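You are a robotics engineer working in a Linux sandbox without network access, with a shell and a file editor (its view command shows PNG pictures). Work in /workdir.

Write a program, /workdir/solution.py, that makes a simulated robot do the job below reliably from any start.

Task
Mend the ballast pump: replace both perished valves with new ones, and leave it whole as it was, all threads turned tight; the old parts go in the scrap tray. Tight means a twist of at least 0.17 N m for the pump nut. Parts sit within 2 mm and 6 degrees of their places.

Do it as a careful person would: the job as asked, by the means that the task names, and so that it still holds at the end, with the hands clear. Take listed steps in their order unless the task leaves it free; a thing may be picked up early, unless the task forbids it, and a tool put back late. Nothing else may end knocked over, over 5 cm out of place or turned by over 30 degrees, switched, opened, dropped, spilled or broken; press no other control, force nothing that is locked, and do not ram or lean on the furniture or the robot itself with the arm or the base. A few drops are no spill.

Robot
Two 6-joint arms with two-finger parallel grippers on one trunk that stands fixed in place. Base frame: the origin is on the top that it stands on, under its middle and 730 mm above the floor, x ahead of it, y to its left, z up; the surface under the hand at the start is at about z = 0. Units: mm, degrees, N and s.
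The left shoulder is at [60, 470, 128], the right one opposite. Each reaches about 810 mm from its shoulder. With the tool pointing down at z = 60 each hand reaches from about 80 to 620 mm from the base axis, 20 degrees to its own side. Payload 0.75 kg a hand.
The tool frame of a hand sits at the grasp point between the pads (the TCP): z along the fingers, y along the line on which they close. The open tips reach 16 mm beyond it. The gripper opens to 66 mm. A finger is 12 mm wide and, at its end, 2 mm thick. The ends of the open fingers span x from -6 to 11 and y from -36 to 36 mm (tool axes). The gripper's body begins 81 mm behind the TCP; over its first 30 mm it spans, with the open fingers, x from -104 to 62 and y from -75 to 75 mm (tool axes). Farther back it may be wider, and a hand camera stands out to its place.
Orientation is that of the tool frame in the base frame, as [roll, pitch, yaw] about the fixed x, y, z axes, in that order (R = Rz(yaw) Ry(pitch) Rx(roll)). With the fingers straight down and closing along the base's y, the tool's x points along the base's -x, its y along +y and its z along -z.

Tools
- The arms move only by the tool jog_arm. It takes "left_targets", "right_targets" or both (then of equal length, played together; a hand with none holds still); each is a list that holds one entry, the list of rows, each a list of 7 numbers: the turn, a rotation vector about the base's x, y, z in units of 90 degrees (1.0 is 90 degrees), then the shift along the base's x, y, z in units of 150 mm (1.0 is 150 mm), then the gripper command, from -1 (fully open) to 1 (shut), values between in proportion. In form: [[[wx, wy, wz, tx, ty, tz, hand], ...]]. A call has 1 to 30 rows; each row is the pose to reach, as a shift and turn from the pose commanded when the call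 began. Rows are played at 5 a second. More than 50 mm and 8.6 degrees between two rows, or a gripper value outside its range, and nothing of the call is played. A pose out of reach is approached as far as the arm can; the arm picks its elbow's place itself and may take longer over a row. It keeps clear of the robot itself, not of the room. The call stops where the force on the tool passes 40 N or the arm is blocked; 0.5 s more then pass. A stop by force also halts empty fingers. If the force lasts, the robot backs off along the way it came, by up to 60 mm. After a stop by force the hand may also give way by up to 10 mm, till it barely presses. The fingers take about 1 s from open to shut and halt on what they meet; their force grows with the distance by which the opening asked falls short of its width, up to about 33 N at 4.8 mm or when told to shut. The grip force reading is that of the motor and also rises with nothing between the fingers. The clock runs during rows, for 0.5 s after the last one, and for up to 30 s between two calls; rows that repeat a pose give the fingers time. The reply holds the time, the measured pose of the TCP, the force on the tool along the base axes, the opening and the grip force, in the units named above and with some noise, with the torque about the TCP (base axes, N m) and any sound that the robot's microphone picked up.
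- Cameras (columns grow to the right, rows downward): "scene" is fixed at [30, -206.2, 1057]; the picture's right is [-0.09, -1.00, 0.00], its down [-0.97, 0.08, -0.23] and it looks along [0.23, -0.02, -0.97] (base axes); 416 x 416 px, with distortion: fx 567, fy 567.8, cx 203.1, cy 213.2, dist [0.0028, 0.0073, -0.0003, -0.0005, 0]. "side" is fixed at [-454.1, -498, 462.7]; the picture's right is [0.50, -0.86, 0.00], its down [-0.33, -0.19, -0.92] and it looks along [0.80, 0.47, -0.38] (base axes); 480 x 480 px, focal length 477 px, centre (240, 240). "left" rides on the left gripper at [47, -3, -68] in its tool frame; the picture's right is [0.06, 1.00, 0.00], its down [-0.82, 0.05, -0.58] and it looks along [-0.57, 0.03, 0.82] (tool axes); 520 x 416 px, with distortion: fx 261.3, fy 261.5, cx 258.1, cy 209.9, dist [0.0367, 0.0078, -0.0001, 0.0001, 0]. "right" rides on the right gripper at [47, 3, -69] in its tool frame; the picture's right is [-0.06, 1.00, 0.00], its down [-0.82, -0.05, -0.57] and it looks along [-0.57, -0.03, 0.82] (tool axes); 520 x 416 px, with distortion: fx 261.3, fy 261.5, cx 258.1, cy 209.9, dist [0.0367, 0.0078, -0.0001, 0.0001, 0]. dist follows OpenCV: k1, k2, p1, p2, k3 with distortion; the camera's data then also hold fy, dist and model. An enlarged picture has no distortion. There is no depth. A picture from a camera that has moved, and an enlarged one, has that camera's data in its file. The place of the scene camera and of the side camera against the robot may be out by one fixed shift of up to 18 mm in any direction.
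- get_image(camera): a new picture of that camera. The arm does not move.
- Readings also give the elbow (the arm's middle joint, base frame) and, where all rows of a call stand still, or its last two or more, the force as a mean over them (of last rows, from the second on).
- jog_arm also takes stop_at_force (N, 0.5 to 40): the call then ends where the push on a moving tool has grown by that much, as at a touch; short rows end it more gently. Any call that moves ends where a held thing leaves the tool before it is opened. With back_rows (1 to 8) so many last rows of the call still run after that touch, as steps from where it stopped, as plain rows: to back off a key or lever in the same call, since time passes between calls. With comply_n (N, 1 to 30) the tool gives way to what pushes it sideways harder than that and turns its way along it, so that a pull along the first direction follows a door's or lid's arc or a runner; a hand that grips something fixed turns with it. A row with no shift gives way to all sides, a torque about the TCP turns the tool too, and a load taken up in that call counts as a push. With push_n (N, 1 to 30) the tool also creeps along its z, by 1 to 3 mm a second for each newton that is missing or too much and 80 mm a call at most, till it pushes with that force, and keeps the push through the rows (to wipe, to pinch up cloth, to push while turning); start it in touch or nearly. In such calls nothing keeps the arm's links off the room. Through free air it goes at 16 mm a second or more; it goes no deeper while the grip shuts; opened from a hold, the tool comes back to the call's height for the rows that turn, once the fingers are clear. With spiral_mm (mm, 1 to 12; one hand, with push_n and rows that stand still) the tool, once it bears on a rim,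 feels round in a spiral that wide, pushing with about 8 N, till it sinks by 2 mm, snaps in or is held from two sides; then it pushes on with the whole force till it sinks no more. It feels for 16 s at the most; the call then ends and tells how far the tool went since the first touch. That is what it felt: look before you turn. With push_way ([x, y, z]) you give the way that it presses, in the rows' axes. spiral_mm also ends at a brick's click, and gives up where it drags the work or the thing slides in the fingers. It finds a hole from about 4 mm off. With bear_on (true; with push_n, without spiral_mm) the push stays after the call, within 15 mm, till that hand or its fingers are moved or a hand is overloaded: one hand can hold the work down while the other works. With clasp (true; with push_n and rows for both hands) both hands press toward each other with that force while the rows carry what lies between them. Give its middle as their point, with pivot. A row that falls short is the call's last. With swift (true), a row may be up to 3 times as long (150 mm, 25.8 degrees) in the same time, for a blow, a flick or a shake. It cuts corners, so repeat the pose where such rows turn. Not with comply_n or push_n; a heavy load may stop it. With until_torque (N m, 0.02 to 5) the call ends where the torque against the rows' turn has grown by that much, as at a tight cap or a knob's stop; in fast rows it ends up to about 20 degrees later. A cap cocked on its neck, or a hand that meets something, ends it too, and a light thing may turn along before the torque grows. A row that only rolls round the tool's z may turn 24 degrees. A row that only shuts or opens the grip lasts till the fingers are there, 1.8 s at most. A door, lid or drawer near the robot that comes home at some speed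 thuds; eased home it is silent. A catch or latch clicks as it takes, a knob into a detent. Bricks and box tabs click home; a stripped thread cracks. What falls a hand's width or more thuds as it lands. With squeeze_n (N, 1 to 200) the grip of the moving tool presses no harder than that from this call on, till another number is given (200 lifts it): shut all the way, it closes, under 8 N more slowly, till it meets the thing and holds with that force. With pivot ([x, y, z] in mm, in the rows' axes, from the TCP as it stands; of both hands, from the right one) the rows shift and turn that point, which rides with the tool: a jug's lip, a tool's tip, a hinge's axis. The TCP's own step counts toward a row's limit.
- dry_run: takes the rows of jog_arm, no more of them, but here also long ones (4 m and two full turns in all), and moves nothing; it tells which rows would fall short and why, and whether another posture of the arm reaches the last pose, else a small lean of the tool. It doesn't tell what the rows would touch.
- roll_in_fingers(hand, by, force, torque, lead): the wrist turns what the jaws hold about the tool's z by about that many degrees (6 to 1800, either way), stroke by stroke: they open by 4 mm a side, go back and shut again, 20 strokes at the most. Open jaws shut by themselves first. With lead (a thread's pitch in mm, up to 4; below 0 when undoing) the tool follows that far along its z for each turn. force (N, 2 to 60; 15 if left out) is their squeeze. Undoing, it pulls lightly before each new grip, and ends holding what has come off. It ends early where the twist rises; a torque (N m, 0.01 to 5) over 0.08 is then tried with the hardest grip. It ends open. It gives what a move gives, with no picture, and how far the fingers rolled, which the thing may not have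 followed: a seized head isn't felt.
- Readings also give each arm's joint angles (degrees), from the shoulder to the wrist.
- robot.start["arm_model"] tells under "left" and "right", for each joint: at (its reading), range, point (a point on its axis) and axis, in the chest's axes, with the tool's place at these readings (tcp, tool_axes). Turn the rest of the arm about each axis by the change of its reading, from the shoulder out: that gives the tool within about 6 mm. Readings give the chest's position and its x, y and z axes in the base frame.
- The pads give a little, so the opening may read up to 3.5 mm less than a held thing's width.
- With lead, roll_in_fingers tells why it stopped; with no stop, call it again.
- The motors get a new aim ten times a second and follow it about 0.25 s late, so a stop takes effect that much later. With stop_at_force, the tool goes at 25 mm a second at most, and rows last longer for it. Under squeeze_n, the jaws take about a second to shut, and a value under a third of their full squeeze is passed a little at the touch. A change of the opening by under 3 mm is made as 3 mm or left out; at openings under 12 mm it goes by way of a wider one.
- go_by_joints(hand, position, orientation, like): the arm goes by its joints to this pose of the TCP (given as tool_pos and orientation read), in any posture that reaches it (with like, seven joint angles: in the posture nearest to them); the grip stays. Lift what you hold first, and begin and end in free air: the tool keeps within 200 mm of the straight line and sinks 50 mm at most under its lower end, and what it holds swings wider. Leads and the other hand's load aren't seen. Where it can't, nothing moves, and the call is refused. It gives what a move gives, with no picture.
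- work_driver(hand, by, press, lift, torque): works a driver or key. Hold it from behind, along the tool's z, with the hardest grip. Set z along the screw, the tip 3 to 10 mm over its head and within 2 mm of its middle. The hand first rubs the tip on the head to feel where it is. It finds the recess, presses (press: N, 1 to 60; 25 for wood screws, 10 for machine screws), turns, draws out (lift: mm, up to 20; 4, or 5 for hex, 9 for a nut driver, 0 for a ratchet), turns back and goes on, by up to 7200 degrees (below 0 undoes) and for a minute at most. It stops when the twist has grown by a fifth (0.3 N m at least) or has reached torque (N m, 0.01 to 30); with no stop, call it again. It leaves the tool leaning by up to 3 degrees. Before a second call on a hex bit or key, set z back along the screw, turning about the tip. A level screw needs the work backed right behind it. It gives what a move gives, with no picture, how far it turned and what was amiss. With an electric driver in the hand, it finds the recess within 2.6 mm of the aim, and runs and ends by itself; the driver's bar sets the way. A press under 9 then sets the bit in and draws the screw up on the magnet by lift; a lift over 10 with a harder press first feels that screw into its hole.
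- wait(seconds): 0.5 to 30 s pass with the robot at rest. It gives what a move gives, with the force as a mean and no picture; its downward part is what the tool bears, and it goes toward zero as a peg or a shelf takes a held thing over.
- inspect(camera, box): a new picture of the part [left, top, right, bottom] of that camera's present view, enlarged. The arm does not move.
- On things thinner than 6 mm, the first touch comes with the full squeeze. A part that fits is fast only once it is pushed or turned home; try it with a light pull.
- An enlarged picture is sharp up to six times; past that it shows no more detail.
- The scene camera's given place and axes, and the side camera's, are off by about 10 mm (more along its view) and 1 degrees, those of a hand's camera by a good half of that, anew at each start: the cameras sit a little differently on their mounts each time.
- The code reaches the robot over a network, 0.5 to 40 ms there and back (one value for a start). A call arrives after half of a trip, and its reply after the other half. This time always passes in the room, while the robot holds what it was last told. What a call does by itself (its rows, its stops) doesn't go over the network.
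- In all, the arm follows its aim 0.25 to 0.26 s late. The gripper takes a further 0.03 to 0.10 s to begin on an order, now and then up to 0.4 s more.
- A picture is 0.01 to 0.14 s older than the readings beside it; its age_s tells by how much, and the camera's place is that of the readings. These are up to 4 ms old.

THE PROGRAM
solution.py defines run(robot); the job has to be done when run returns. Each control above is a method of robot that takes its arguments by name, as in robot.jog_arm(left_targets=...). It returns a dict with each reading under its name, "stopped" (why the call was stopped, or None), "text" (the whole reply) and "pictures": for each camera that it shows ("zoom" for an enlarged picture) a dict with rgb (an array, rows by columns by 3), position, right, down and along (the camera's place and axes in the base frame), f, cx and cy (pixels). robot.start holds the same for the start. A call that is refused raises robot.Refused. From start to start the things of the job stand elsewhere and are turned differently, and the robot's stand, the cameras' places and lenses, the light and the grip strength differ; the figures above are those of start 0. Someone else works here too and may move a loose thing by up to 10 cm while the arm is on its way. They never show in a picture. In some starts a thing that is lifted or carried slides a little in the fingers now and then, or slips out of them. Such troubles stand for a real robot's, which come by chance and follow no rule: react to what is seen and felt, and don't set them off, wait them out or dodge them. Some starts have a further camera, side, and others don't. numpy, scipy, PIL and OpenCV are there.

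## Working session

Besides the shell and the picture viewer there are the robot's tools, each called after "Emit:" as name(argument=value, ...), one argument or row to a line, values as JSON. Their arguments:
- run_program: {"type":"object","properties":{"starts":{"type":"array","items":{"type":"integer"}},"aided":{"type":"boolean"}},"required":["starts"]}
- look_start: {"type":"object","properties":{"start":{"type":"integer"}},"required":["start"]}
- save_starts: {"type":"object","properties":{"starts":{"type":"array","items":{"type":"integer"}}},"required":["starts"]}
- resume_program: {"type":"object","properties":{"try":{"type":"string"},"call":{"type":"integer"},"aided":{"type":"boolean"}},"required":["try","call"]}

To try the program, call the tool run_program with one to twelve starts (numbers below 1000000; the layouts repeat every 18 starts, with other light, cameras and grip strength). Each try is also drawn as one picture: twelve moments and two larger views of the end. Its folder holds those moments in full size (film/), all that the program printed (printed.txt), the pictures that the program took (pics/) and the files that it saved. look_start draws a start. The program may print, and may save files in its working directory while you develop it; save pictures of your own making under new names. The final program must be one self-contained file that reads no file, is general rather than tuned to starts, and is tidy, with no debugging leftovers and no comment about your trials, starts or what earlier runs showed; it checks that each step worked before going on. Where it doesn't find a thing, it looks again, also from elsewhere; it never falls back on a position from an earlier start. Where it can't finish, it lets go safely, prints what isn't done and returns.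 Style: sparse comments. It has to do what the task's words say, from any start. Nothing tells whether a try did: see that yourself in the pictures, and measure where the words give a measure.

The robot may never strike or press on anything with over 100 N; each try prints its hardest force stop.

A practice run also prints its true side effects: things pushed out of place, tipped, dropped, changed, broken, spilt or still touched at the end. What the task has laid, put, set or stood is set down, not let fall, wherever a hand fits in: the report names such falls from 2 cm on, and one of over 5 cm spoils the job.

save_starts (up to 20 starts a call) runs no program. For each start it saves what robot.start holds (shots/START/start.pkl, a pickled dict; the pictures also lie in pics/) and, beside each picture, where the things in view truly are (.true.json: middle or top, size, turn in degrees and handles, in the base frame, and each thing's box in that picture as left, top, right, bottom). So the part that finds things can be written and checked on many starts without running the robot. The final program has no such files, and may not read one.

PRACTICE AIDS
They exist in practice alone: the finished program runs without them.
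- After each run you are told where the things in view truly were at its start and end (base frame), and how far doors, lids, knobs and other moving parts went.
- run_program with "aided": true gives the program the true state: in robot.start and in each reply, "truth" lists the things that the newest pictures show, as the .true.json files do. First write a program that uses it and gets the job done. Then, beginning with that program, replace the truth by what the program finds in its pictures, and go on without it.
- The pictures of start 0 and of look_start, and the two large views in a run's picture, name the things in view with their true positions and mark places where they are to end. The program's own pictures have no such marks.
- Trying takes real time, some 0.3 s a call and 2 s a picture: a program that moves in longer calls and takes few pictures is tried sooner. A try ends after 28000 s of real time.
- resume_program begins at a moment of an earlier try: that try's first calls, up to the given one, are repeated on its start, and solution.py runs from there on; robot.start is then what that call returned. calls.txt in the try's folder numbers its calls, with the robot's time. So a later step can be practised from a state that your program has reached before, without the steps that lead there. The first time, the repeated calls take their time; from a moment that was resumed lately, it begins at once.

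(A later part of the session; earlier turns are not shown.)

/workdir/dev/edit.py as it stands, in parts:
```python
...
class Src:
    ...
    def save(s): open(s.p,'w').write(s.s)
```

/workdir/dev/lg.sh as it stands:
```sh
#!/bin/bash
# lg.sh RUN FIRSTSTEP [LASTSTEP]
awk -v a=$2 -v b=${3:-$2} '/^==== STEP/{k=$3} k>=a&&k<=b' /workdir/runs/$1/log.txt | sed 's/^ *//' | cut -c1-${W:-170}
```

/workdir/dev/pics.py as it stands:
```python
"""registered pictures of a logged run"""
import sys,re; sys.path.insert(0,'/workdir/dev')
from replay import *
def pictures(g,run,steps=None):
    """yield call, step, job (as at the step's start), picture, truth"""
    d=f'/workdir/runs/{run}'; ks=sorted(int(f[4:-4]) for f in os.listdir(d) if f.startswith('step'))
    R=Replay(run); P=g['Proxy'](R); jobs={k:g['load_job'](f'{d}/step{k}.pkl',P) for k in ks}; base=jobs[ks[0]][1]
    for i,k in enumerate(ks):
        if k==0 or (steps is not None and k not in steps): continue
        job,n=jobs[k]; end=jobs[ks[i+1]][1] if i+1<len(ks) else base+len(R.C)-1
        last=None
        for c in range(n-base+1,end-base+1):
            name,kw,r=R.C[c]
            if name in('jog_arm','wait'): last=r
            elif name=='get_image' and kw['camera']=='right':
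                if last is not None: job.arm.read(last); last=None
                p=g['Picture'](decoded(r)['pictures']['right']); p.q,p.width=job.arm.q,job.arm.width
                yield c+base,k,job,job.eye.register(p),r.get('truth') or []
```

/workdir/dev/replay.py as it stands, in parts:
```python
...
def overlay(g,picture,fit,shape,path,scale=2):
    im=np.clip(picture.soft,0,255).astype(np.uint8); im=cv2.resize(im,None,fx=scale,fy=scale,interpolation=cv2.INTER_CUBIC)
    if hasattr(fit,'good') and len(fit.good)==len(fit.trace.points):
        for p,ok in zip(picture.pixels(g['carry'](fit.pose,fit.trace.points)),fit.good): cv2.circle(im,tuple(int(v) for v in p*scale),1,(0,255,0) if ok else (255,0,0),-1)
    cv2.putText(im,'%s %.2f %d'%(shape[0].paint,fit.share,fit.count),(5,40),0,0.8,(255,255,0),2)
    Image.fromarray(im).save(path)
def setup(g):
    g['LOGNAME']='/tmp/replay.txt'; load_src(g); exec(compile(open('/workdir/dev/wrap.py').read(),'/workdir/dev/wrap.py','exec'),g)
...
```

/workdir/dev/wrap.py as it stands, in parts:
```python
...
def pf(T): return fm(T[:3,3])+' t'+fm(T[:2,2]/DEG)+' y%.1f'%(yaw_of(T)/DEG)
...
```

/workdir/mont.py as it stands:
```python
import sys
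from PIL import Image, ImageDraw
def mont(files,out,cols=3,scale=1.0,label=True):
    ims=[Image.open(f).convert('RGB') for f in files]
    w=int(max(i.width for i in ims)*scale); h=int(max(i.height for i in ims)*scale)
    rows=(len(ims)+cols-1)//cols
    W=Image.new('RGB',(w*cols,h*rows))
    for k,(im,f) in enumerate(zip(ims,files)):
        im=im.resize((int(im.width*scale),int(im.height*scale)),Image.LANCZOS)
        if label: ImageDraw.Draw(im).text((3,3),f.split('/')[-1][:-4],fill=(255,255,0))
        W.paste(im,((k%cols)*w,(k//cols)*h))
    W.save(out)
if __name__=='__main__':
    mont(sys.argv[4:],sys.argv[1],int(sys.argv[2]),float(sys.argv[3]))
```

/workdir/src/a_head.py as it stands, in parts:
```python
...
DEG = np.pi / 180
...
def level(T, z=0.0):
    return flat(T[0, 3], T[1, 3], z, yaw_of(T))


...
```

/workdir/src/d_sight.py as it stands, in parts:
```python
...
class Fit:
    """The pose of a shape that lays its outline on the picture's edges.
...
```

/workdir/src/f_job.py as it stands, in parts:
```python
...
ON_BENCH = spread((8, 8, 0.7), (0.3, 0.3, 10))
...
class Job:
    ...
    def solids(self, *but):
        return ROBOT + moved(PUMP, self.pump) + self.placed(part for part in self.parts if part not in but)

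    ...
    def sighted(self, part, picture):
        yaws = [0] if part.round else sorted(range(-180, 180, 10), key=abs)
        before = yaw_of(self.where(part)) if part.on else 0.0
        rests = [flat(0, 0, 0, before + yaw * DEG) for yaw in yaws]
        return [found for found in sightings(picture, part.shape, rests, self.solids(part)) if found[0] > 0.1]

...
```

View /workdir/runs/026_start8/film.png

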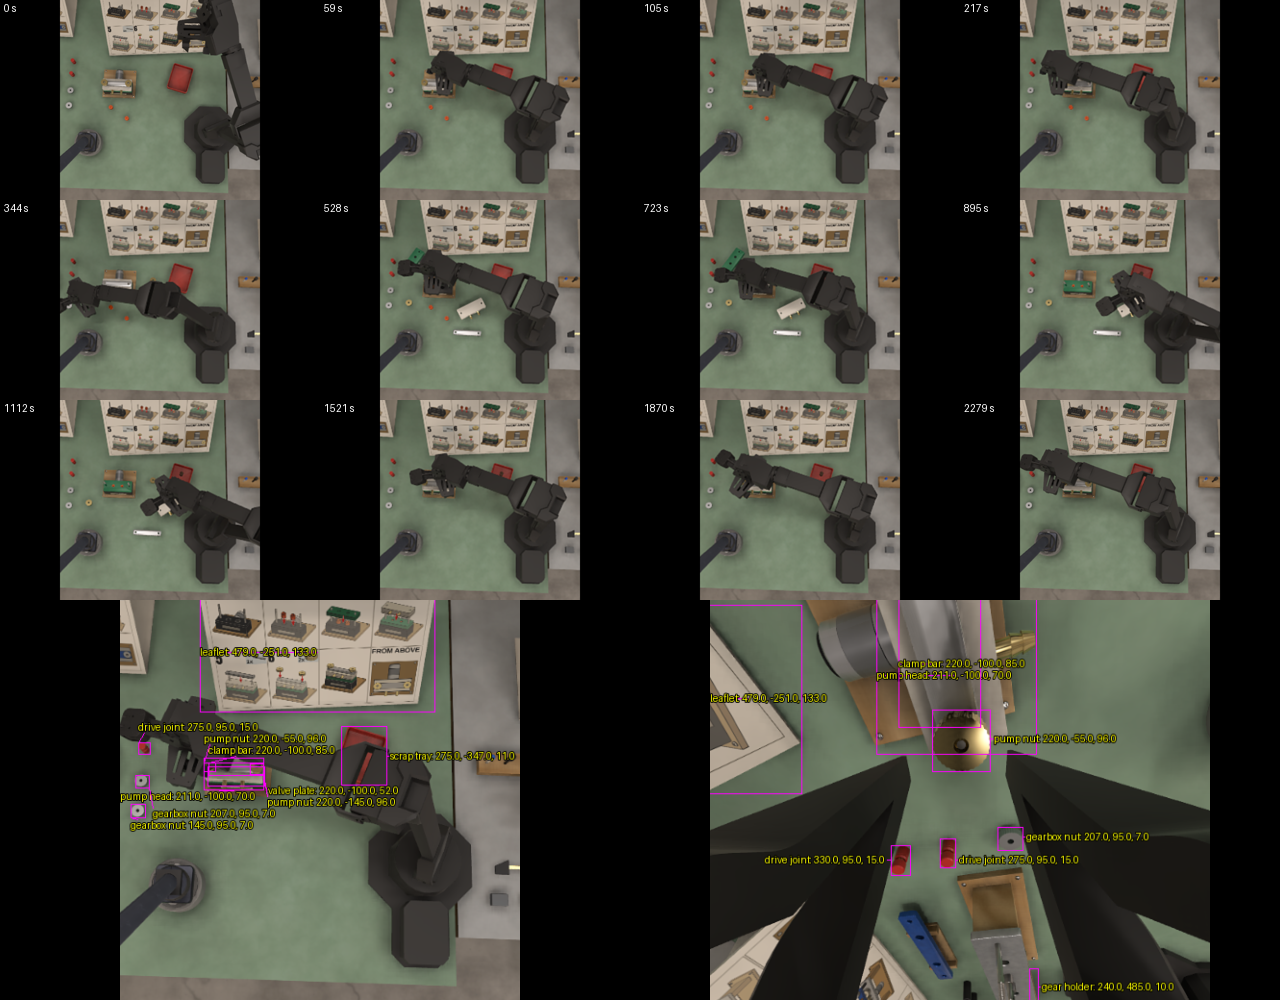

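```bash
cd /workdir && dev/lg.sh 026_start8 14 | grep -v "^fit\|^> \|= close" | tail -75; dev/lg.sh 026_start8 16 | head -50
```

```text
==== STEP 14 at call 872: screw on a nut
= best_grasp nut upright bench [144.2 20.7 0.1] t[0.0 0.0] y-112.1  cpu 0.3 
#873 1388.8s [1.0 -41.6 156.8] t[0.3 1.5] y129.3 j6 117.4/118.7 F [0.1 1.1 -4.8] T -0.01 w 35.2 0.0  
#874 1392.3s [-59.8 116.5 149.5] t[-1.1 -1.2] y-143.7 j6 44.4/45.3 F [-1.3 -10.8 -2.9] T -0.02 w 35.2 0.1  
#875 1394.0s [-60.5 117.4 96.4] t[-0.2 -0.0] y-142.3 j6 43.3/45.1 F [0.3 1.2 3.5] T 0.02 w 35.2 0.1  
= locate nut upright bench [145.5 21.0 -0.1] t[0.0 0.0] y-112.1 True cpu 0.2 [([159.0, 17.0, 7.0], 150.0, 0), ([220.0, -145.0, 96.0], -110.0, 0)]
#877 1395.6s [-60.5 117.9 51.4] t[-0.1 -0.1] y-142.5 j6 43.6/46.0 F [0.8 1.4 2.5] T -0.01 w 35.2 0.0  
= locate nut upright bench [144.9 20.1 0.1] t[0.0 0.0] y-112.1 True cpu 0.2 [([159.0, 17.0, 7.0], 150.0, 0), ([220.0, -145.0, 96.0], -110.0, 0)]
#879 1396.9s [-62.1 116.5 37.7] t[0.1 -0.1] y-143.1 j6 44.6/46.5 F [0.4 1.6 2.9] T 0.01 w 35.2 0.1  
#880 1398.0s [-61.6 116.5 36.0] t[0.1 -0.1] y-143.1 j6 44.5/45.8 F [-0.9 -4.7 1.5] T -0.00 w 35.2 0.1  
#881 1399.3s [-61.2 116.6 31.4] t[-0.4 -0.0] y-142.6 j6 43.6/45.4 F [0.5 -0.9 2.3] T -0.02 w 35.2 0.1  
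#882 1400.6s [-61.1 117.4 24.7] t[-0.4 0.0] y-142.6 j6 43.6/45.6 F [0.3 2.1 2.9] T 0.05 w 35.2 0.0  
#883 1401.9s [-61.1 116.9 19.8] t[-0.4 0.0] y-142.8 j6 43.7/45.6 F [0.9 1.6 2.7] T -0.00 w 35.2 0.0  
= reach_for nut upright bench [144.9 20.1 0.1] t[0.0 0.0] y-112.1  cpu 0.9 
#884 1403.0s [-61.7 116.5 19.3] t[-0.5 -0.0] y-142.8 j6 43.7/45.1 F [-0.8 -6.4 0.5] T -0.00 w 23.2 33.4  
#885 1404.5s [-61.6 116.3 25.5] t[-0.5 -0.2] y-142.8 j6 43.7/45.7 F [0.0 0.2 -5.0] T 0.01 w 23.2 32.6  
= take nut upright hand [-0.9 0.0 18.7] t[0.0 0.0] y-30.0  cpu 0.9 
#886 1405.9s [-62.2 116.6 49.3] t[-0.5 -0.7] y-142.1 j6 43.5/45.2 F [-0.5 0.2 -4.4] T -0.04 w 23.2 32.2  
#887 1409.4s [0.8 44.8 134.8] t[0.1 -0.4] y-120.3 j6 12.4/13.7 F [2.5 9.5 0.7] T 0.02 w 23.2 33.2  
#888 1410.5s [-0.0 43.4 137.4] t[0.3 0.3] y-120.1 j6 12.2/13.3 F [3.1 8.8 0.4] T -0.01 w 23.2 33.1  
#889 1411.6s [-0.3 44.4 132.4] t[0.1 0.3] y-119.8 j6 11.9/13.2 F [1.0 0.8 2.8] T 0.01 w 23.2 33.1  
= check_hold nut upright hand [-0.4 -0.0 18.6] t[-0.0 0.0] y-30.0 True cpu 0.1 [([219.0, -55.0, 120.0], 173.0, 1), ([220.0, -145.0, 96.0], -110.0, 0)]
#891 1412.8s [-0.5 43.8 123.9] t[-0.0 -0.1] y-119.8 j6 11.9/13.6 F [0.3 0.3 2.3] T -0.03 w 23.2 32.5  
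#892 1413.9s [-0.3 44.7 122.8] t[-0.2 -0.1] y-119.8 j6 11.8/13.7 F [-2.1 -7.3 -1.6] T 0.01 w 23.2 33.1  
#893 1415.0s [0.4 44.4 120.5] t[-0.0 -0.1] y-120.3 j6 12.3/14.0 F [0.7 1.6 1.0] T -0.00 w 23.2 33.0  
#894 1416.1s [0.1 44.5 118.1] t[0.0 0.0] y-120.0 j6 12.0/13.9 F [0.8 1.3 2.9] T -0.04 w 23.2 33.0  
#895 1417.2s [0.2 44.7 116.2] t[-0.0 0.1] y-120.0 j6 12.0/14.0 F [0.7 1.2 3.0] T -0.04 w 23.2 33.0  
#896 1418.3s [0.3 44.5 114.9] t[-0.1 0.0] y-120.0 j6 12.0/14.0 F [0.8 0.7 9.8] T 0.02 w 23.2 32.8  
#897 1419.6s [0.3 44.6 114.9] t[-0.1 0.0] y-120.0 j6 12.0/14.0 F [1.0 -1.4 11.7] T 0.02 w 23.2 32.2  
#898 1420.8s [0.4 44.8 114.0] t[-0.0 -0.0] y-120.0 j6 12.0/13.8 F [-0.3 -2.5 -2.4] T -0.01 w 35.2 0.1  
#899 1422.9s [1.0 46.5 143.5] t[-0.0 0.1] y-120.3 j6 12.3/13.8 F [-0.6 0.3 -3.5] T -0.03 w 35.2 0.0  
= let_go nut upright pump [0.0 45.0 97.0] t[0.0 0.0] y0.0  cpu 0.0 [([220.0, -55.0, 102.0], 172.0, 0), ([220.0, -145.0, 96.0], -110.0, 0)]
= seated nut upright pump [0.0 45.0 97.0] t[0.0 0.0] y0.0 True cpu 0.0 
= mount nut upright pump [0.0 45.0 97.0] t[0.0 0.0] y0.0  cpu 1.2 
#901 1424.1s [0.8 46.5 144.4] t[0.0 -0.1] y-120.2 j6 12.3/13.6 F [2.2 6.3 -1.3] T -0.03 w 35.2 0.0  
#902 1425.2s [-0.7 44.3 144.6] t[-0.2 0.1] y-119.8 j6 11.7/13.3 F [2.7 9.9 1.5] T -0.00 w 35.2 0.0  
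#904 1427.8s [0.8 44.5 141.6] t[1.8 -0.3] y51.2 j6 -158.2/-158.3 F [2.0 7.0 0.8] T -0.01 w 35.2 0.0  
#905 1428.9s [1.5 46.0 134.4] t[2.0 0.4] y51.3 j6 -158.3/-157.6 F [-0.2 0.7 2.2] T 0.01 w 35.2 0.1  
#906 1430.0s [-0.4 44.5 133.2] t[0.1 -0.2] y50.9 j6 -158.8/-158.6 F [-3.3 -6.9 -2.9] T -0.02 w 35.2 0.1  
#907 1431.3s [-0.1 44.7 129.9] t[0.1 0.0] y51.4 j6 -159.3/-159.0 F [0.3 1.6 2.6] T 0.02 w 35.2 0.1  
#908 1432.6s [0.0 44.2 123.3] t[0.1 0.0] y51.3 j6 -159.3/-158.9 F [0.1 1.2 2.6] T 0.01 w 35.2 0.0  
#909 1433.9s [-0.1 43.8 117.3] t[0.1 0.0] y51.3 j6 -159.3/-158.9 F [0.9 1.1 3.0] T 0.04 w 35.2 0.0  
#910 1435.0s [-0.4 44.2 115.5] t[-0.1 -0.1] y51.1 j6 -159.2/-158.9 F [-0.7 -2.8 1.7] T -0.00 w 35.2 0.1  
#911 1436.1s [-0.2 44.7 115.9] t[-0.1 0.0] y51.1 j6 -159.2/-159.0 F [-2.0 -6.8 -0.3] T -0.02 w 35.2 0.0  
= reach_nut nut upright pump [0.0 45.0 97.0] t[0.0 0.0] y0.0  cpu 0.1 
#912 1437.2s [0.2 44.8 116.0] t[0.0 0.0] y51.1 j6 -159.2/-159.0 F [-0.8 -3.9 0.4] T 0.04 w 23.2 33.2  
#913 1443.1s [0.1 44.6 115.5] t[-0.2 0.6] y92.4 j6 159.3/160.2 F [1.9 3.2 -3.4] T 0.00 w 23.2 32.8 {'until_torque': 0.12} 
= stroke nut upright pump [0.0 45.0 96.1] t[0.0 0.0] y0.0  cpu 0.0 [([220.0, -55.0, 102.0], -146.0, 0), ([220.0, -145.0, 96.0], -110.0, 0)]
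#914 1444.2s [0.1 45.3 115.2] t[-0.2 0.8] y92.3 j6 159.3/159.5 F [1.9 6.4 1.4] T 0.02 w 35.2 0.1  
#915 1448.1s [0.4 46.2 116.9] t[0.1 0.9] y51.4 j6 -159.6/-159.8 F [2.2 4.7 1.8] T 0.01 w 35.2 0.1 {'until_torque': 0.3} 
#916 1449.2s [-1.1 44.9 117.0] t[0.2 0.2] y51.4 j6 -159.2/-159.1 F [-2.1 -6.3 -0.8] T 0.00 w 35.2 0.1  
#917 1450.3s [0.9 45.0 114.3] t[0.0 -0.0] y51.4 j6 -159.5/-159.5 F [-2.5 -5.7 -0.3] T -0.01 w 35.2 0.0  
#918 1451.5s [-0.1 46.7 116.6] t[0.1 0.2] y51.4 j6 -159.3/-159.2 F [-0.1 -1.6 -3.4] T -0.01 w 35.2 0.1  
#919 1452.6s [1.3 46.7 116.7] t[0.2 0.3] y51.4 j6 -159.4/-159.5 F [3.9 6.2 1.3] T 0.01 w 35.2 0.2  
#920 1453.7s [1.8 46.5 116.7] t[0.2 0.4] y51.4 j6 -159.5/-159.4 F [0.0 0.1 -0.4] T -0.03 w 23.2 33.0  
#921 1460.4s [0.0 46.8 115.8] t[-0.6 1.1] y92.6 j6 158.8/160.0 F [0.9 5.2 0.4] T 0.04 w 23.2 33.1 {'until_torque': 0.12} 
= stroke nut upright pump [0.0 45.0 95.2] t[0.0 0.0] y0.0  cpu 0.0 [([220.0, -55.0, 101.0], -104.0, 0), ([220.0, -145.0, 96.0], -110.0, 0)]
#922 1461.5s [-1.9 46.0 113.2] t[-1.2 1.2] y92.5 j6 158.6/158.8 F [2.6 8.2 1.4] T -0.01 w 35.2 0.0  
#923 1465.4s [-1.0 44.8 114.1] t[-1.4 1.0] y50.8 j6 -159.9/-160.0 F [1.1 6.2 0.3] T -0.01 w 35.2 0.1 {'until_torque': 0.3} 
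#924 1466.5s [-0.9 43.0 114.2] t[-0.3 0.0] y51.2 j6 -159.4/-158.8 F [-2.7 -6.9 -0.2] T 0.00 w 35.2 0.1  
#925 1467.6s [-0.3 45.0 113.4] t[-0.1 -0.2] y50.7 j6 -158.7/-158.2 F [-3.4 -8.8 -1.6] T 0.00 w 35.2 0.0  
#926 1468.7s [0.1 44.8 113.5] t[-0.0 -0.2] y50.7 j6 -158.7/-158.3 F [-0.7 -2.4 -0.5] T -0.02 w 23.2 33.2  
#927 1477.4s [0.2 44.6 112.7] t[-0.3 0.1] y91.9 j6 159.8/160.4 F [2.6 2.1 0.2] T 0.01 w 23.2 33.2 {'until_torque': 0.12} 
= stroke nut upright pump [0.0 45.0 94.3] t[0.0 0.0] y0.0  cpu 0.0 [([220.0, -55.0, 100.0], -61.0, 0), ([220.0, -145.0, 96.0], -110.0, 0)]
#928 1478.5s [0.4 45.6 112.5] t[-0.2 0.4] y91.9 j6 159.8/160.2 F [2.6 4.3 0.6] T 0.04 w 35.2 0.1  
#929 1482.4s [1.5 47.4 115.1] t[0.1 0.6] y51.1 j6 -159.3/-159.6 F [1.5 4.2 2.0] T -0.00 w 35.2 0.1 {'until_torque': 0.3} 
#930 1483.5s [1.0 46.7 114.5] t[0.3 0.3] y51.2 j6 -159.1/-158.6 F [2.8 6.4 -0.6] T 0.01 w 35.2 0.1  
#931 1484.6s [0.3 44.5 113.0] t[0.2 -0.1] y51.2 j6 -159.1/-158.8 F [2.5 8.0 0.3] T 0.01 w 35.2 0.0  
#932 1485.8s [-0.1 44.3 112.7] t[0.1 -0.1] y50.9 j6 -158.9/-158.8 F [2.1 6.3 1.0] T -0.01 w 23.2 32.8  
#933 1490.2s [0.3 45.2 112.3] t[-1.2 -0.7] y-62.6 j6 -46.1/160.3 F [-1.3 -2.0 -0.3] T -0.07 w 23.2 32.3 {'until_torque': 0.12} stopped in row 12 (right hand): the torque 
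= stroke nut upright pump [0.0 45.0 93.4] t[0.0 0.0] y0.0  cpu 0.0 [([220.0, -55.0, 100.0], -174.0, 0), ([220.0, -145.0, 96.0], -110.0, 0)]
#934 1491.3s [-0.7 45.1 111.9] t[-1.8 -0.5] y-62.6 j6 -46.4/-45.7 F [3.3 6.4 -0.7] T 0.02 w 35.2 0.1  
#935 1493.2s [2.3 43.8 143.5] t[-1.7 -0.0] y-62.9 j6 -46.4/-46.0 F [-0.9 0.6 -4.3] T -0.01 w 35.2 0.0  
= let_go nut upright pump [0.0 45.0 90.0] t[0.0 0.0] y0.0  cpu 0.0 [([220.0, -55.0, 100.0], -174.0, 0), ([220.0, -145.0, 96.0], -110.0, 0)]
= screw_on nut upright pump [0.0 45.0 90.0] t[0.0 0.0] y0.0  cpu 1.5 
==== STEP 16 at call 973: tighten a nut
> tighten nut
> reach_nut nut
> hover
#974 1537.7s [-0.6 -45.2 155.5] t[1.3 -1.8] y-99.0 j6 -12.8/-12.3 F [-0.5 1.5 -3.3] T -0.04 w 35.2 0.1  
#975 1539.4s [2.4 42.3 150.2] t[0.2 -0.7] y-120.3 j6 11.8/12.2 F [-2.6 -9.1 -2.4] T 0.07 w 35.2 0.0  
#976 1540.5s [-2.8 46.5 139.1] t[0.2 -0.2] y-120.0 j6 12.2/11.9 F [-0.1 1.7 3.8] T 0.01 w 35.2 0.1  
#977 1541.7s [1.2 44.3 136.2] t[-0.2 -0.0] y-120.5 j6 11.8/11.3 F [3.2 9.5 1.0] T -0.00 w 35.2 0.0  
> see_pump
fit #978 wood share 0.62 n 128 d [0.2 0.1 -1.0 -0.1 -0.4 -0.5] at [207.2 -95.6 -1.0] t[-0.4 0.1] y0.7
#979 1543.2s [2.3 45.0 134.0] t[-1.5 1.0] y-58.2 j6 -50.9/-50.4 F [2.6 7.7 1.0] T 0.02 w 35.2 0.1  
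> descend
#980 1544.3s [1.0 44.1 126.6] t[-0.9 0.8] y-57.8 j6 -50.7/-49.8 F [-0.2 -2.5 -0.6] T 0.01 w 35.2 0.0  
#981 1545.4s [0.3 45.3 133.4] t[-0.1 0.2] y-58.2 j6 -49.5/-48.5 F [-1.8 -5.5 -1.3] T -0.00 w 35.2 0.1  
#982 1546.5s [0.4 45.7 132.7] t[0.1 0.3] y-58.2 j6 -49.3/-48.5 F [1.0 1.3 3.0] T -0.01 w 35.2 0.0  
> lower
#983 1548.0s [-0.1 44.8 125.9] t[0.1 0.0] y-58.1 j6 -49.4/-48.7 F [0.7 1.4 2.2] T -0.02 w 35.2 0.1  
#984 1549.4s [0.0 44.4 118.8] t[0.1 0.1] y-58.2 j6 -49.4/-48.7 F [-0.5 1.0 3.3] T -0.00 w 35.2 0.1  
#985 1550.7s [0.4 44.4 112.9] t[0.0 0.1] y-58.2 j6 -49.4/-48.7 F [0.4 0.5 2.4] T -0.00 w 35.2 0.1  
#986 1551.8s [-1.0 45.1 112.1] t[-0.0 -0.1] y-58.2 j6 -49.2/-48.7 F [-1.5 -1.1 1.1] T 0.02 w 35.2 0.1  
#987 1552.9s [0.4 44.8 111.8] t[0.0 0.0] y-58.4 j6 -49.2/-48.9 F [2.4 9.2 1.7] T -0.02 w 35.2 0.0  
= reach_nut nut upright pump [0.0 45.0 90.0] t[0.0 0.0] y0.0  cpu 0.2 
> close_on nut
#988 1554.0s [0.3 45.0 111.8] t[0.0 0.1] y-58.4 j6 -49.2/-48.8 F [-0.8 0.1 1.0] T 0.02 w 23.2 33.0  
= close_on nut upright pump [0.0 45.0 90.0] t[0.0 0.0] y0.0  cpu 0.0 
#989 1555.1s [0.3 45.0 111.8] t[0.0 0.1] y-59.9 j6 -47.7/-46.8 F [0.3 0.2 0.2] T -0.00 w 23.2 32.9  
#990 1556.2s [0.4 45.0 111.8] t[0.0 0.1] y-61.6 j6 -46.0/-44.8 F [0.6 -1.1 0.0] T 0.07 w 23.2 33.3  
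#991 1557.3s [0.4 45.0 111.8] t[0.0 0.1] y-63.9 j6 -43.7/-42.8 F [1.2 4.2 0.3] T 0.04 w 23.2 32.8  
#992 1558.4s [0.4 45.0 111.8] t[0.0 0.1] y-65.7 j6 -41.9/-40.8 F [0.6 4.4 1.2] T 0.05 w 23.2 33.3  
#993 1559.5s [0.5 45.0 111.8] t[0.0 0.1] y-67.6 j6 -40.0/-38.8 F [1.8 4.8 0.9] T 0.07 w 23.2 32.6  
#994 1560.6s [0.5 45.0 111.8] t[0.1 0.1] y-69.8 j6 -37.8/-36.8 F [1.7 5.2 3.4] T -0.03 w 23.2 33.0  
#995 1561.7s [0.5 45.1 111.8] t[0.1 0.1] y-71.9 j6 -35.7/-34.8 F [0.6 0.6 0.9] T 0.03 w 23.2 33.5  
#996 1562.8s [0.5 45.1 111.8] t[0.2 0.1] y-73.7 j6 -33.8/-32.8 F [0.0 0.8 -0.7] T 0.06 w 23.2 33.2  
#997 1563.9s [0.6 45.1 111.8] t[0.2 0.1] y-75.7 j6 -31.9/-30.8 F [-0.6 -1.5 -1.3] T 0.06 w 23.2 33.1  
#998 1565.0s [0.6 45.1 111.8] t[0.3 0.0] y-77.7 j6 -29.8/-28.8 F [0.7 3.1 0.2] T 0.07 w 23.2 32.8  
#999 1566.1s [0.6 45.1 111.8] t[0.3 0.0] y-79.9 j6 -27.6/-26.8 F [0.7 2.5 -0.2] T 0.05 w 23.2 32.8  
#1000 1567.2s [0.6 45.1 111.8] t[0.3 0.0] y-81.7 j6 -25.7/-24.8 F [0.2 2.9 0.4] T 0.03 w 23.2 32.8  
#1001 1568.3s [0.6 45.0 111.8] t[0.5 -0.1] y-83.8 j6 -23.5/-22.8 F [1.4 3.3 0.8] T 0.02 w 23.2 32.9  
#1002 1569.4s [0.6 45.1 111.9] t[0.5 -0.0] y-85.8 j6 -21.5/-20.8 F [1.1 2.9 0.2] T 0.06 w 23.2 32.9  
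#1003 1570.5s [0.7 45.0 111.8] t[0.5 -0.1] y-87.8 j6 -19.5/-18.8 F [0.5 1.3 -0.3] T 0.01 w 23.2 33.2  
#1004 1571.7s [0.7 45.1 111.8] t[0.5 -0.1] y-89.9 j6 -17.4/-16.8 F [0.4 -0.3 -4.1] T 0.03 w 23.2 33.9  
#1005 1572.8s [0.7 45.1 111.8] t[0.5 -0.1] y-91.9 j6 -15.4/-14.8 F [1.5 1.1 -1.0] T 0.02 w 23.2 33.7  
#1006 1573.8s [0.8 45.1 111.7] t[0.5 -0.1] y-93.9 j6 -13.4/-12.8 F [1.6 0.3 -2.7] T 0.04 w 23.2 33.1  
#1007 1575.0s [0.8 45.1 111.8] t[0.5 -0.2] y-96.0 j6 -11.3/-10.8 F [0.8 0.4 -0.2] T 0.01 w 23.2 32.9  
#1008 1576.1s [0.8 45.1 111.8] t[0.5 -0.2] y-97.9 j6 -9.4/-8.8 F [1.7 -0.7 -0.5] T 0.02 w 23.2 32.6  
#1009 1577.2s [0.9 45.0 111.7] t[0.6 -0.2] y-100.2 j6 -7.1/-6.8 F [1.7 0.8 0.2] T 0.02 w 23.2 33.2  
#1010 1578.3s [0.9 45.0 111.7] t[0.6 -0.3] y-102.0 j6 -5.3/-4.8 F [0.5 0.0 0.6] T 0.03 w 23.2 32.8  
#1011 1579.4s [0.9 45.1 111.8] t[0.5 -0.3] y-103.7 j6 -3.6/-2.8 F [-0.4 -0.6 -1.0] T 0.08 w 23.2 32.6  
#1012 1580.5s [0.8 45.0 111.8] t[0.5 -0.4] y-105.8 j6 -1.4/-0.8 F [-0.4 -4.0 -2.7] T 0.03 w 23.2 33.1  
#1013 1581.6s [0.8 45.0 111.8] t[0.5 -0.5] y-108.0 j6 0.7/1.2 F [0.2 -4.3 -2.5] T 0.01 w 23.2 32.9  
```

```bash
cd /workdir && ls runs/026_start8/pics | grep -E "^0?55[0-9]" ; diff <(sed -n '/def nut_grasp/,/# Mishaps/p' src_v4/f_job.py) <(sed -n '/def nut_grasp/,/# Mishaps/p' src/f_job.py)
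```

```text
550_right.json
550_right.png
551_zoom.json
551_zoom.png
555_right.json
555_right.png
558_right.json
558_right.png
8c8
<         self.hover(shifted(self.where(nut) @ nut.grasp(ASKEW), z=28))
---
>         self.hover(shifted(self.where(nut) @ nut.grasp(SLANT), z=28))
28c28
<         while True:
---
>         for stroke in range(20):
31,33c31,34
<             if nut.at[2, 3] > 97.5:
<                 nut.at = shifted(nut.seat, z=7)
<                 return self.nut_grasp(nut)
---
>             if nut.at[2, 3] > nut.seat[2, 3] + THREAD + 0.5 and stroke > 1:
>                 break
>         nut.at = shifted(nut.seat, z=THREAD)
>         return self.nut_grasp(nut)
37c38
<             self.mount(nut, 7)
---
>             self.mount(nut, THREAD)
46a48,49
>         if nut.on != "pump" or nut.at[2, 3] > nut.seat[2, 3]:
>             self.screw_on(nut)
```

```bash
cd /workdir && cat > /tmp/v1.py <<'EOF'
import sys; sys.path.insert(0,'/workdir/dev')
from pics import *
g=globals(); setup(g)
k=0
for c,step,job,p,truth in pictures(g,'026_start8',[11]):
    if c in (553,555):
        head=job.stack[1]
        im=np.clip(p.soft,0,255).astype(np.uint8)
        Image.fromarray(im).save(f'/tmp/p{c}.png')
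        for s,T in job.sighted(head,p):
            f=Fit(p,head.shape,level(T),ON_BENCH,job.solids(head)); print(c,s,pf(T),f.share,f.count,pf(f.pose))
            overlay(g,p,f,head.shape,f'/tmp/o{k}.png',1); k+=1
print(job.arm.limits/DEG)
EOF
python3 /tmp/v1.py; python3 mont.py /tmp/m.png 3 1 /tmp/o?.png
```

```text
553 0.6680534132073783 [138.1 -292.5 0.0] t[0.0 0.0] y40.0 0.25 17 [136.2 -294.0 -1.0] t[0.0 0.1] y33.4
555 0.5942230245842454 [139.8 -299.2 0.0] t[0.0 0.0] y30.0 0.4 16 [139.1 -299.3 -0.4] t[0.1 0.1] y33.5
555 0.8230290190356511 [376.8 -92.4 0.0] t[0.0 0.0] y-170.0 1.0 15 [379.2 -92.0 0.0] t[0.0 -0.0] y-174.5
[[-175.  175.]
 [-104.   70.]
 [   2.  178.]
 [-175.  175.]
 [-105.  126.]
 [-175.  175.]]
```

View /tmp/m.png

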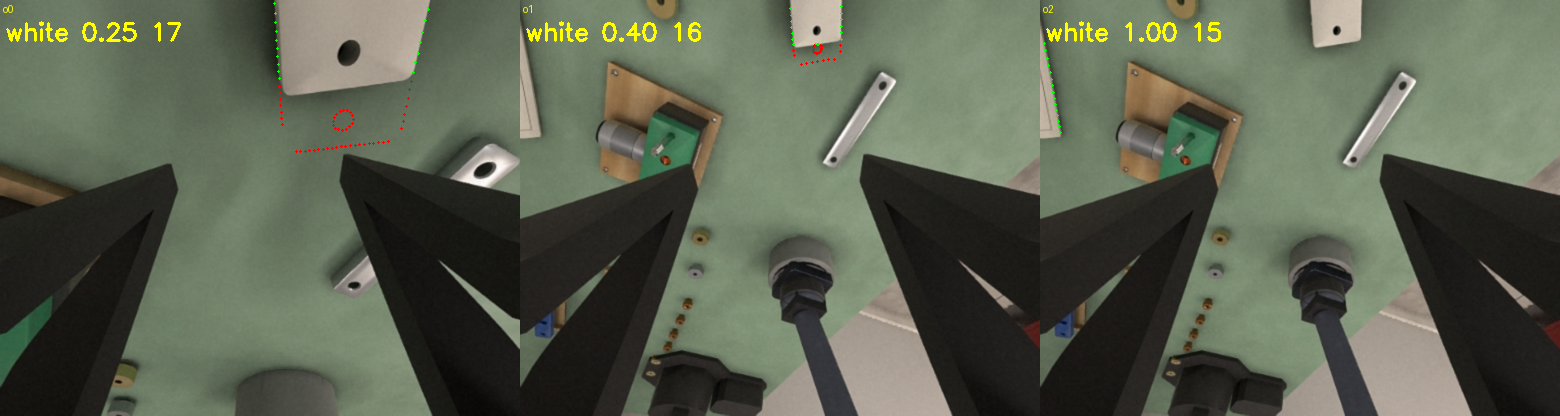

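```bash
cd /workdir && for p in 01 02; do python3 dev/stats.py $p 2>/dev/null; done | grep -E "moved" | awk '{print $1,$3,$4}' | sort | uniq -c | sort -k1nr | head -30; ls runs | tr '\n' ' '
```

```text
     34 [13] nut bench
      1 [11] pump head
002_start17 003_start0 004_start0 005_start0 005_start1 005_start12 005_start14 005_start15 005_start2 005_start3 005_start7 006_start1 007_start1 007_start12 007_start3 008_start1 009_start12 009_start14 009_start15 010_start12 010_start14 010_start15 011_start14 011_start15 012_start14 013_start0 013_start14 013_start17 014_start0 014_start11 014_start17 014_start9 015_start0 015_start12 015_start14 015_start9 016_start0 016_start14 016_start4 016_start9 017_start1 017_start10 017_start11 017_start12 017_start13 017_start15 017_start2 017_start3 017_start5 017_start6 017_start7 017_start8 018_start16 018_start17 018_start20 018_start23 018_start26 018_start29 019_start11 020_start11 020_start16 020_start17 020_start2 020_start5 020_start8 021_start11 022_start11 023_start11 024_start11 025_start11 026_start8 
```

```bash
cd /workdir && grep -H "= locate.*False\|= spot_in.*True" runs/01[5-8]*/log.txt | cut -c1-200 | grep -v "016_start14" | head -50; grep -l "scrap tray.*False" runs/*/log.txt
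```

```text
runs/015_start0/log.txt:    = spot_in scrap tray bench [81.5 -253.5 0.0] t[0.0 0.0] y-59.6 True cpu 1.1 [([76.0, -256.0, 11.0], -60.0, 0)]
runs/015_start0/log.txt:    = spot_in new valve bench [367.9 -41.9 0.0] t[0.0 0.0] y-1.3 True cpu 0.8 [([366.0, -50.0, 12.0], 24.0, 0), ([139.0, -50.0, 12.0], 115.0, 0)]
runs/015_start0/log.txt:    = spot_in new valve bench [141.2 -45.2 0.0] t[0.0 0.0] y1.1 True cpu 0.8 [([366.0, -50.0, 12.0], 24.0, 0), ([139.0, -50.0, 12.0], 115.0, 0)]
runs/015_start12/log.txt:    = spot_in scrap tray bench [347.7 -317.4 0.0] t[0.0 0.0] y67.2 True cpu 1.5 [([351.0, -317.0, 11.0], -113.0, 0)]
runs/015_start12/log.txt:    = spot_in new valve bench [207.7 -44.1 0.0] t[0.0 0.0] y2.9 True cpu 0.7 [([190.0, -140.0, 12.0], -37.0, 0), ([216.0, -46.0, 12.0], -177.0, 0)]
runs/015_start12/log.txt:    = spot_in new valve bench [183.0 -137.4 0.0] t[0.0 0.0] y-1.8 True cpu 0.7 [([190.0, -140.0, 12.0], -37.0, 0), ([216.0, -46.0, 12.0], -177.0, 0)]
runs/015_start14/log.txt:    = spot_in scrap tray bench [245.4 -304.6 0.0] t[0.0 0.0] y77.8 True cpu 1.3 [([240.0, -296.0, 11.0], -101.0, 0)]
runs/015_start14/log.txt:    = spot_in new valve bench [163.6 -53.8 0.0] t[0.0 0.0] y9.6 True cpu 0.8 [([150.0, -49.0, 12.0], -178.0, 0), ([322.0, -277.0, 12.0], -178.0, 0)]
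runs/015_start14/log.txt:    = spot_in new valve bench [330.9 -286.3 0.0] t[0.0 0.0] y15.5 True cpu 0.8 [([150.0, -49.0, 12.0], -178.0, 0), ([322.0, -277.0, 12.0], -178.0, 0)]
runs/015_start9/log.txt:    = spot_in scrap tray bench [108.7 -154.2 0.0] t[0.0 0.0] y-80.0 True cpu 1.2 [([117.0, -156.0, 11.0], -81.0, 0)]
runs/015_start9/log.txt:    = spot_in new valve bench [199.5 -128.7 0.0] t[0.0 0.0] y13.4 True cpu 0.8 [([192.0, -11.0, 12.0], -16.0, 0), ([209.0, -135.0, 12.0], 152.0, 0)]
runs/015_start9/log.txt:    = spot_in new valve bench [180.6 -7.2 0.0] t[0.0 0.0] y0.8 True cpu 0.8 [([192.0, -11.0, 12.0], -16.0, 0), ([209.0, -135.0, 12.0], 152.0, 0)]
runs/016_start0/log.txt:    = spot_in scrap tray bench [81.2 -254.0 0.0] t[0.0 0.0] y-59.6 True cpu 1.0 [([76.0, -256.0, 11.0], -60.0, 0)]
runs/016_start0/log.txt:    = spot_in new valve bench [367.7 -41.8 0.0] t[0.0 0.0] y0.3 True cpu 0.8 [([366.0, -50.0, 12.0], 24.0, 0), ([139.0, -50.0, 12.0], 115.0, 0)]
runs/016_start0/log.txt:    = spot_in new valve bench [140.7 -45.4 0.0] t[0.0 0.0] y7.8 True cpu 0.8 [([366.0, -50.0, 12.0], 24.0, 0), ([139.0, -50.0, 12.0], 115.0, 0)]
runs/016_start4/log.txt:    = spot_in scrap tray bench [233.5 -300.3 0.0] t[0.0 0.0] y77.8 True cpu 1.3 [([241.0, -308.0, 11.0], -104.0, 0)]
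runs/016_start4/log.txt:    = spot_in new valve bench [127.7 -110.9 0.0] t[0.0 0.0] y6.7 True cpu 0.8 [([200.0, 1.0, 12.0], -15.0, 0), ([138.0, -116.0, 12.0], 81.0, 0)]
runs/016_start4/log.txt:    = spot_in new valve bench [185.8 9.1 0.0] t[0.0 0.0] y5.9 True cpu 0.8 [([200.0, 1.0, 12.0], -15.0, 0), ([138.0, -116.0, 12.0], 81.0, 0)]
runs/016_start9/log.txt:    = spot_in scrap tray bench [109.1 -153.9 0.0] t[0.0 0.0] y-80.0 True cpu 1.2 [([117.0, -156.0, 11.0], -81.0, 0)]
runs/016_start9/log.txt:    = spot_in new valve bench [180.8 -6.7 0.0] t[0.0 0.0] y-0.8 True cpu 0.8 [([192.0, -11.0, 12.0], -16.0, 0), ([209.0, -135.0, 12.0], 152.0, 0)]
runs/016_start9/log.txt:    = spot_in new valve bench [198.9 -129.7 0.0] t[0.0 0.0] y-3.1 True cpu 0.8 [([192.0, -11.0, 12.0], -16.0, 0), ([209.0, -135.0, 12.0], 152.0, 0)]
runs/016_start9/log.txt:              = spot_in new valve bench [138.8 66.3 0.0] t[0.0 0.0] y-10.0 True cpu 0.1 [([151.0, 63.0, 12.0], -14.0, 0), ([209.0, -135.0, 12.0], 152.0, 0)]
runs/016_start9/log.txt:            = locate new valve bench [138.8 66.3 0.0] t[0.0 0.0] y-10.0 False cpu 0.2 [([151.0, 63.0, 12.0], -14.0, 0), ([209.0, -135.0, 12.0], 152.0, 0)]
runs/017_start1/log.txt:    = spot_in scrap tray bench [234.7 -323.6 0.0] t[0.0 0.0] y-30.9 True cpu 1.2 [([234.0, -320.0, 11.0], -31.0, 0)]
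runs/017_start1/log.txt:    = spot_in new valve bench [322.2 -62.5 0.0] t[0.0 0.0] y3.4 True cpu 0.8 [([330.0, -65.0, 12.0], 74.0, 0), ([228.0, -6.0, 12.0], 23.0, 0)]
runs/017_start1/log.txt:    = spot_in new valve bench [220.8 -4.5 0.0] t[0.0 0.0] y8.3 True cpu 0.8 [([330.0, -65.0, 12.0], 74.0, 0), ([228.0, -6.0, 12.0], 23.0, 0)]
runs/017_start10/log.txt:    = spot_in scrap tray bench [328.3 -253.1 0.0] t[0.0 0.0] y-4.2 True cpu 1.5 [([324.0, -249.0, 11.0], -4.0, 0)]
runs/017_start10/log.txt:    = spot_in new valve bench [114.0 -213.6 0.0] t[0.0 0.0] y-0.2 True cpu 0.9 [([111.0, -211.0, 12.0], 58.0, 0), ([376.0, 23.0, 12.0], -164.0, 0)]
runs/017_start10/log.txt:    = spot_in new valve bench [382.4 18.0 0.0] t[0.0 0.0] y-1.5 True cpu 0.8 [([111.0, -211.0, 12.0], 58.0, 0), ([376.0, 23.0, 12.0], -164.0, 0)]
runs/017_start11/log.txt:    = spot_in scrap tray bench [224.3 -284.2 0.0] t[0.0 0.0] y7.0 True cpu 1.3 [([238.0, -293.0, 11.0], -83.0, 0)]
runs/017_start11/log.txt:    = spot_in new valve bench [-10.7 -137.2 0.0] t[0.0 0.0] y5.8 True cpu 0.8 [([131.0, -236.0, 12.0], 31.0, 0), ([-10.0, -136.0, 12.0], -104.0, 0)]
runs/017_start11/log.txt:    = spot_in new valve bench [130.6 -236.9 0.0] t[0.0 0.0] y3.0 True cpu 0.8 [([131.0, -236.0, 12.0], 31.0, 0), ([-10.0, -136.0, 12.0], -104.0, 0)]
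runs/017_start11/log.txt:      = spot_in scrap tray bench [238.7 -293.3 0.0] t[0.0 0.0] y-83.1 True cpu 0.3 [([238.0, -293.0, 11.0], -83.0, 0)]
runs/017_start11/log.txt:    = locate scrap tray bench [238.7 -293.3 0.0] t[0.0 0.0] y-83.1 False cpu 0.5 [([238.0, -293.0, 11.0], -83.0, 0)]
runs/017_start11/log.txt:            = spot_in valve plate bench [57.9 -1.9 0.0] t[0.0 0.0] y-62.5 True cpu 0.2 [([58.0, -1.0, 7.0], -153.0, 0)]
runs/017_start11/log.txt:          = locate valve plate bench [57.9 -1.9 0.0] t[0.0 0.0] y-62.5 False cpu 0.4 [([58.0, -1.0, 7.0], -153.0, 0)]
runs/017_start12/log.txt:    = spot_in scrap tray bench [347.5 -318.1 0.0] t[0.0 0.0] y67.3 True cpu 1.5 [([351.0, -317.0, 11.0], -113.0, 0)]
runs/017_start12/log.txt:    = spot_in new valve bench [182.5 -137.9 0.0] t[0.0 0.0] y-3.7 True cpu 0.8 [([190.0, -140.0, 12.0], -37.0, 0), ([216.0, -46.0, 12.0], -177.0, 0)]
runs/017_start12/log.txt:    = spot_in new valve bench [207.3 -44.7 0.0] t[0.0 0.0] y-2.8 True cpu 0.8 [([190.0, -140.0, 12.0], -37.0, 0), ([216.0, -46.0, 12.0], -177.0, 0)]
runs/017_start12/log.txt:            = spot_in pump head bench [203.2 -302.9 0.0] t[0.0 0.0] y29.8 True cpu 0.6 [([202.0, -310.0, 11.0], -60.0, 0)]
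runs/017_start12/log.txt:          = locate pump head bench [203.2 -302.9 0.0] t[0.0 0.0] y29.8 False cpu 1.0 [([202.0, -310.0, 11.0], -60.0, 0)]
runs/017_start13/log.txt:    = spot_in scrap tray bench [298.3 -266.6 0.0] t[0.0 0.0] y73.5 True cpu 1.5 [([299.0, -272.0, 11.0], -107.0, 0)]
runs/017_start13/log.txt:    = spot_in new valve bench [196.6 -168.9 0.0] t[0.0 0.0] y4.4 True cpu 0.8 [([217.0, -302.0, 12.0], -103.0, 0), ([200.0, -173.0, 12.0], 131.0, 0)]
runs/017_start13/log.txt:    = spot_in new valve bench [215.8 -297.6 0.0] t[0.0 0.0] y-7.0 True cpu 0.8 [([217.0, -302.0, 12.0], -103.0, 0), ([200.0, -173.0, 12.0], 131.0, 0)]
runs/017_start13/log.txt:      = spot_in clamp bar bench [408.2 -210.4 0.0] t[0.0 0.0] y-20.2 True cpu 0.2 [([409.0, -217.0, 5.0], -111.0, 0)]
runs/017_start15/log.txt:    = spot_in scrap tray bench [306.6 -316.1 0.0] t[0.0 0.0] y-14.8 True cpu 1.6 [([311.0, -301.0, 11.0], 163.0, 0)]
runs/017_start15/log.txt:    = spot_in new valve bench [153.0 -149.3 0.0] t[0.0 0.0] y-7.5 True cpu 0.8 [([166.0, -310.0, 12.0], 33.0, 0), ([155.0, -146.0, 12.0], -2.0, 0)]
runs/017_start15/log.txt:    = spot_in new valve bench [164.6 -314.5 0.0] t[0.0 0.0] y-8.9 True cpu 0.8 [([166.0, -310.0, 12.0], 33.0, 0), ([155.0, -146.0, 12.0], -2.0, 0)]
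runs/017_start15/log.txt:            = spot_in valve plate bench [128.5 -165.1 0.0] t[0.0 0.0] y80.7 True cpu 0.2 [([131.0, -164.0, 7.0], -9.0, 0)]
runs/017_start15/log.txt:          = locate valve plate bench [128.5 -165.1 0.0] t[0.0 0.0] y80.7 False cpu 0.3 [([131.0, -164.0, 7.0], -9.0, 0)]
runs/017_start11/log.txt
runs/017_start6/log.txt
runs/017_start8/log.txt
runs/019_start11/log.txt
runs/020_start11/log.txt
runs/020_start17/log.txt
runs/020_start2/log.txt
runs/026_start8/log.txt
```

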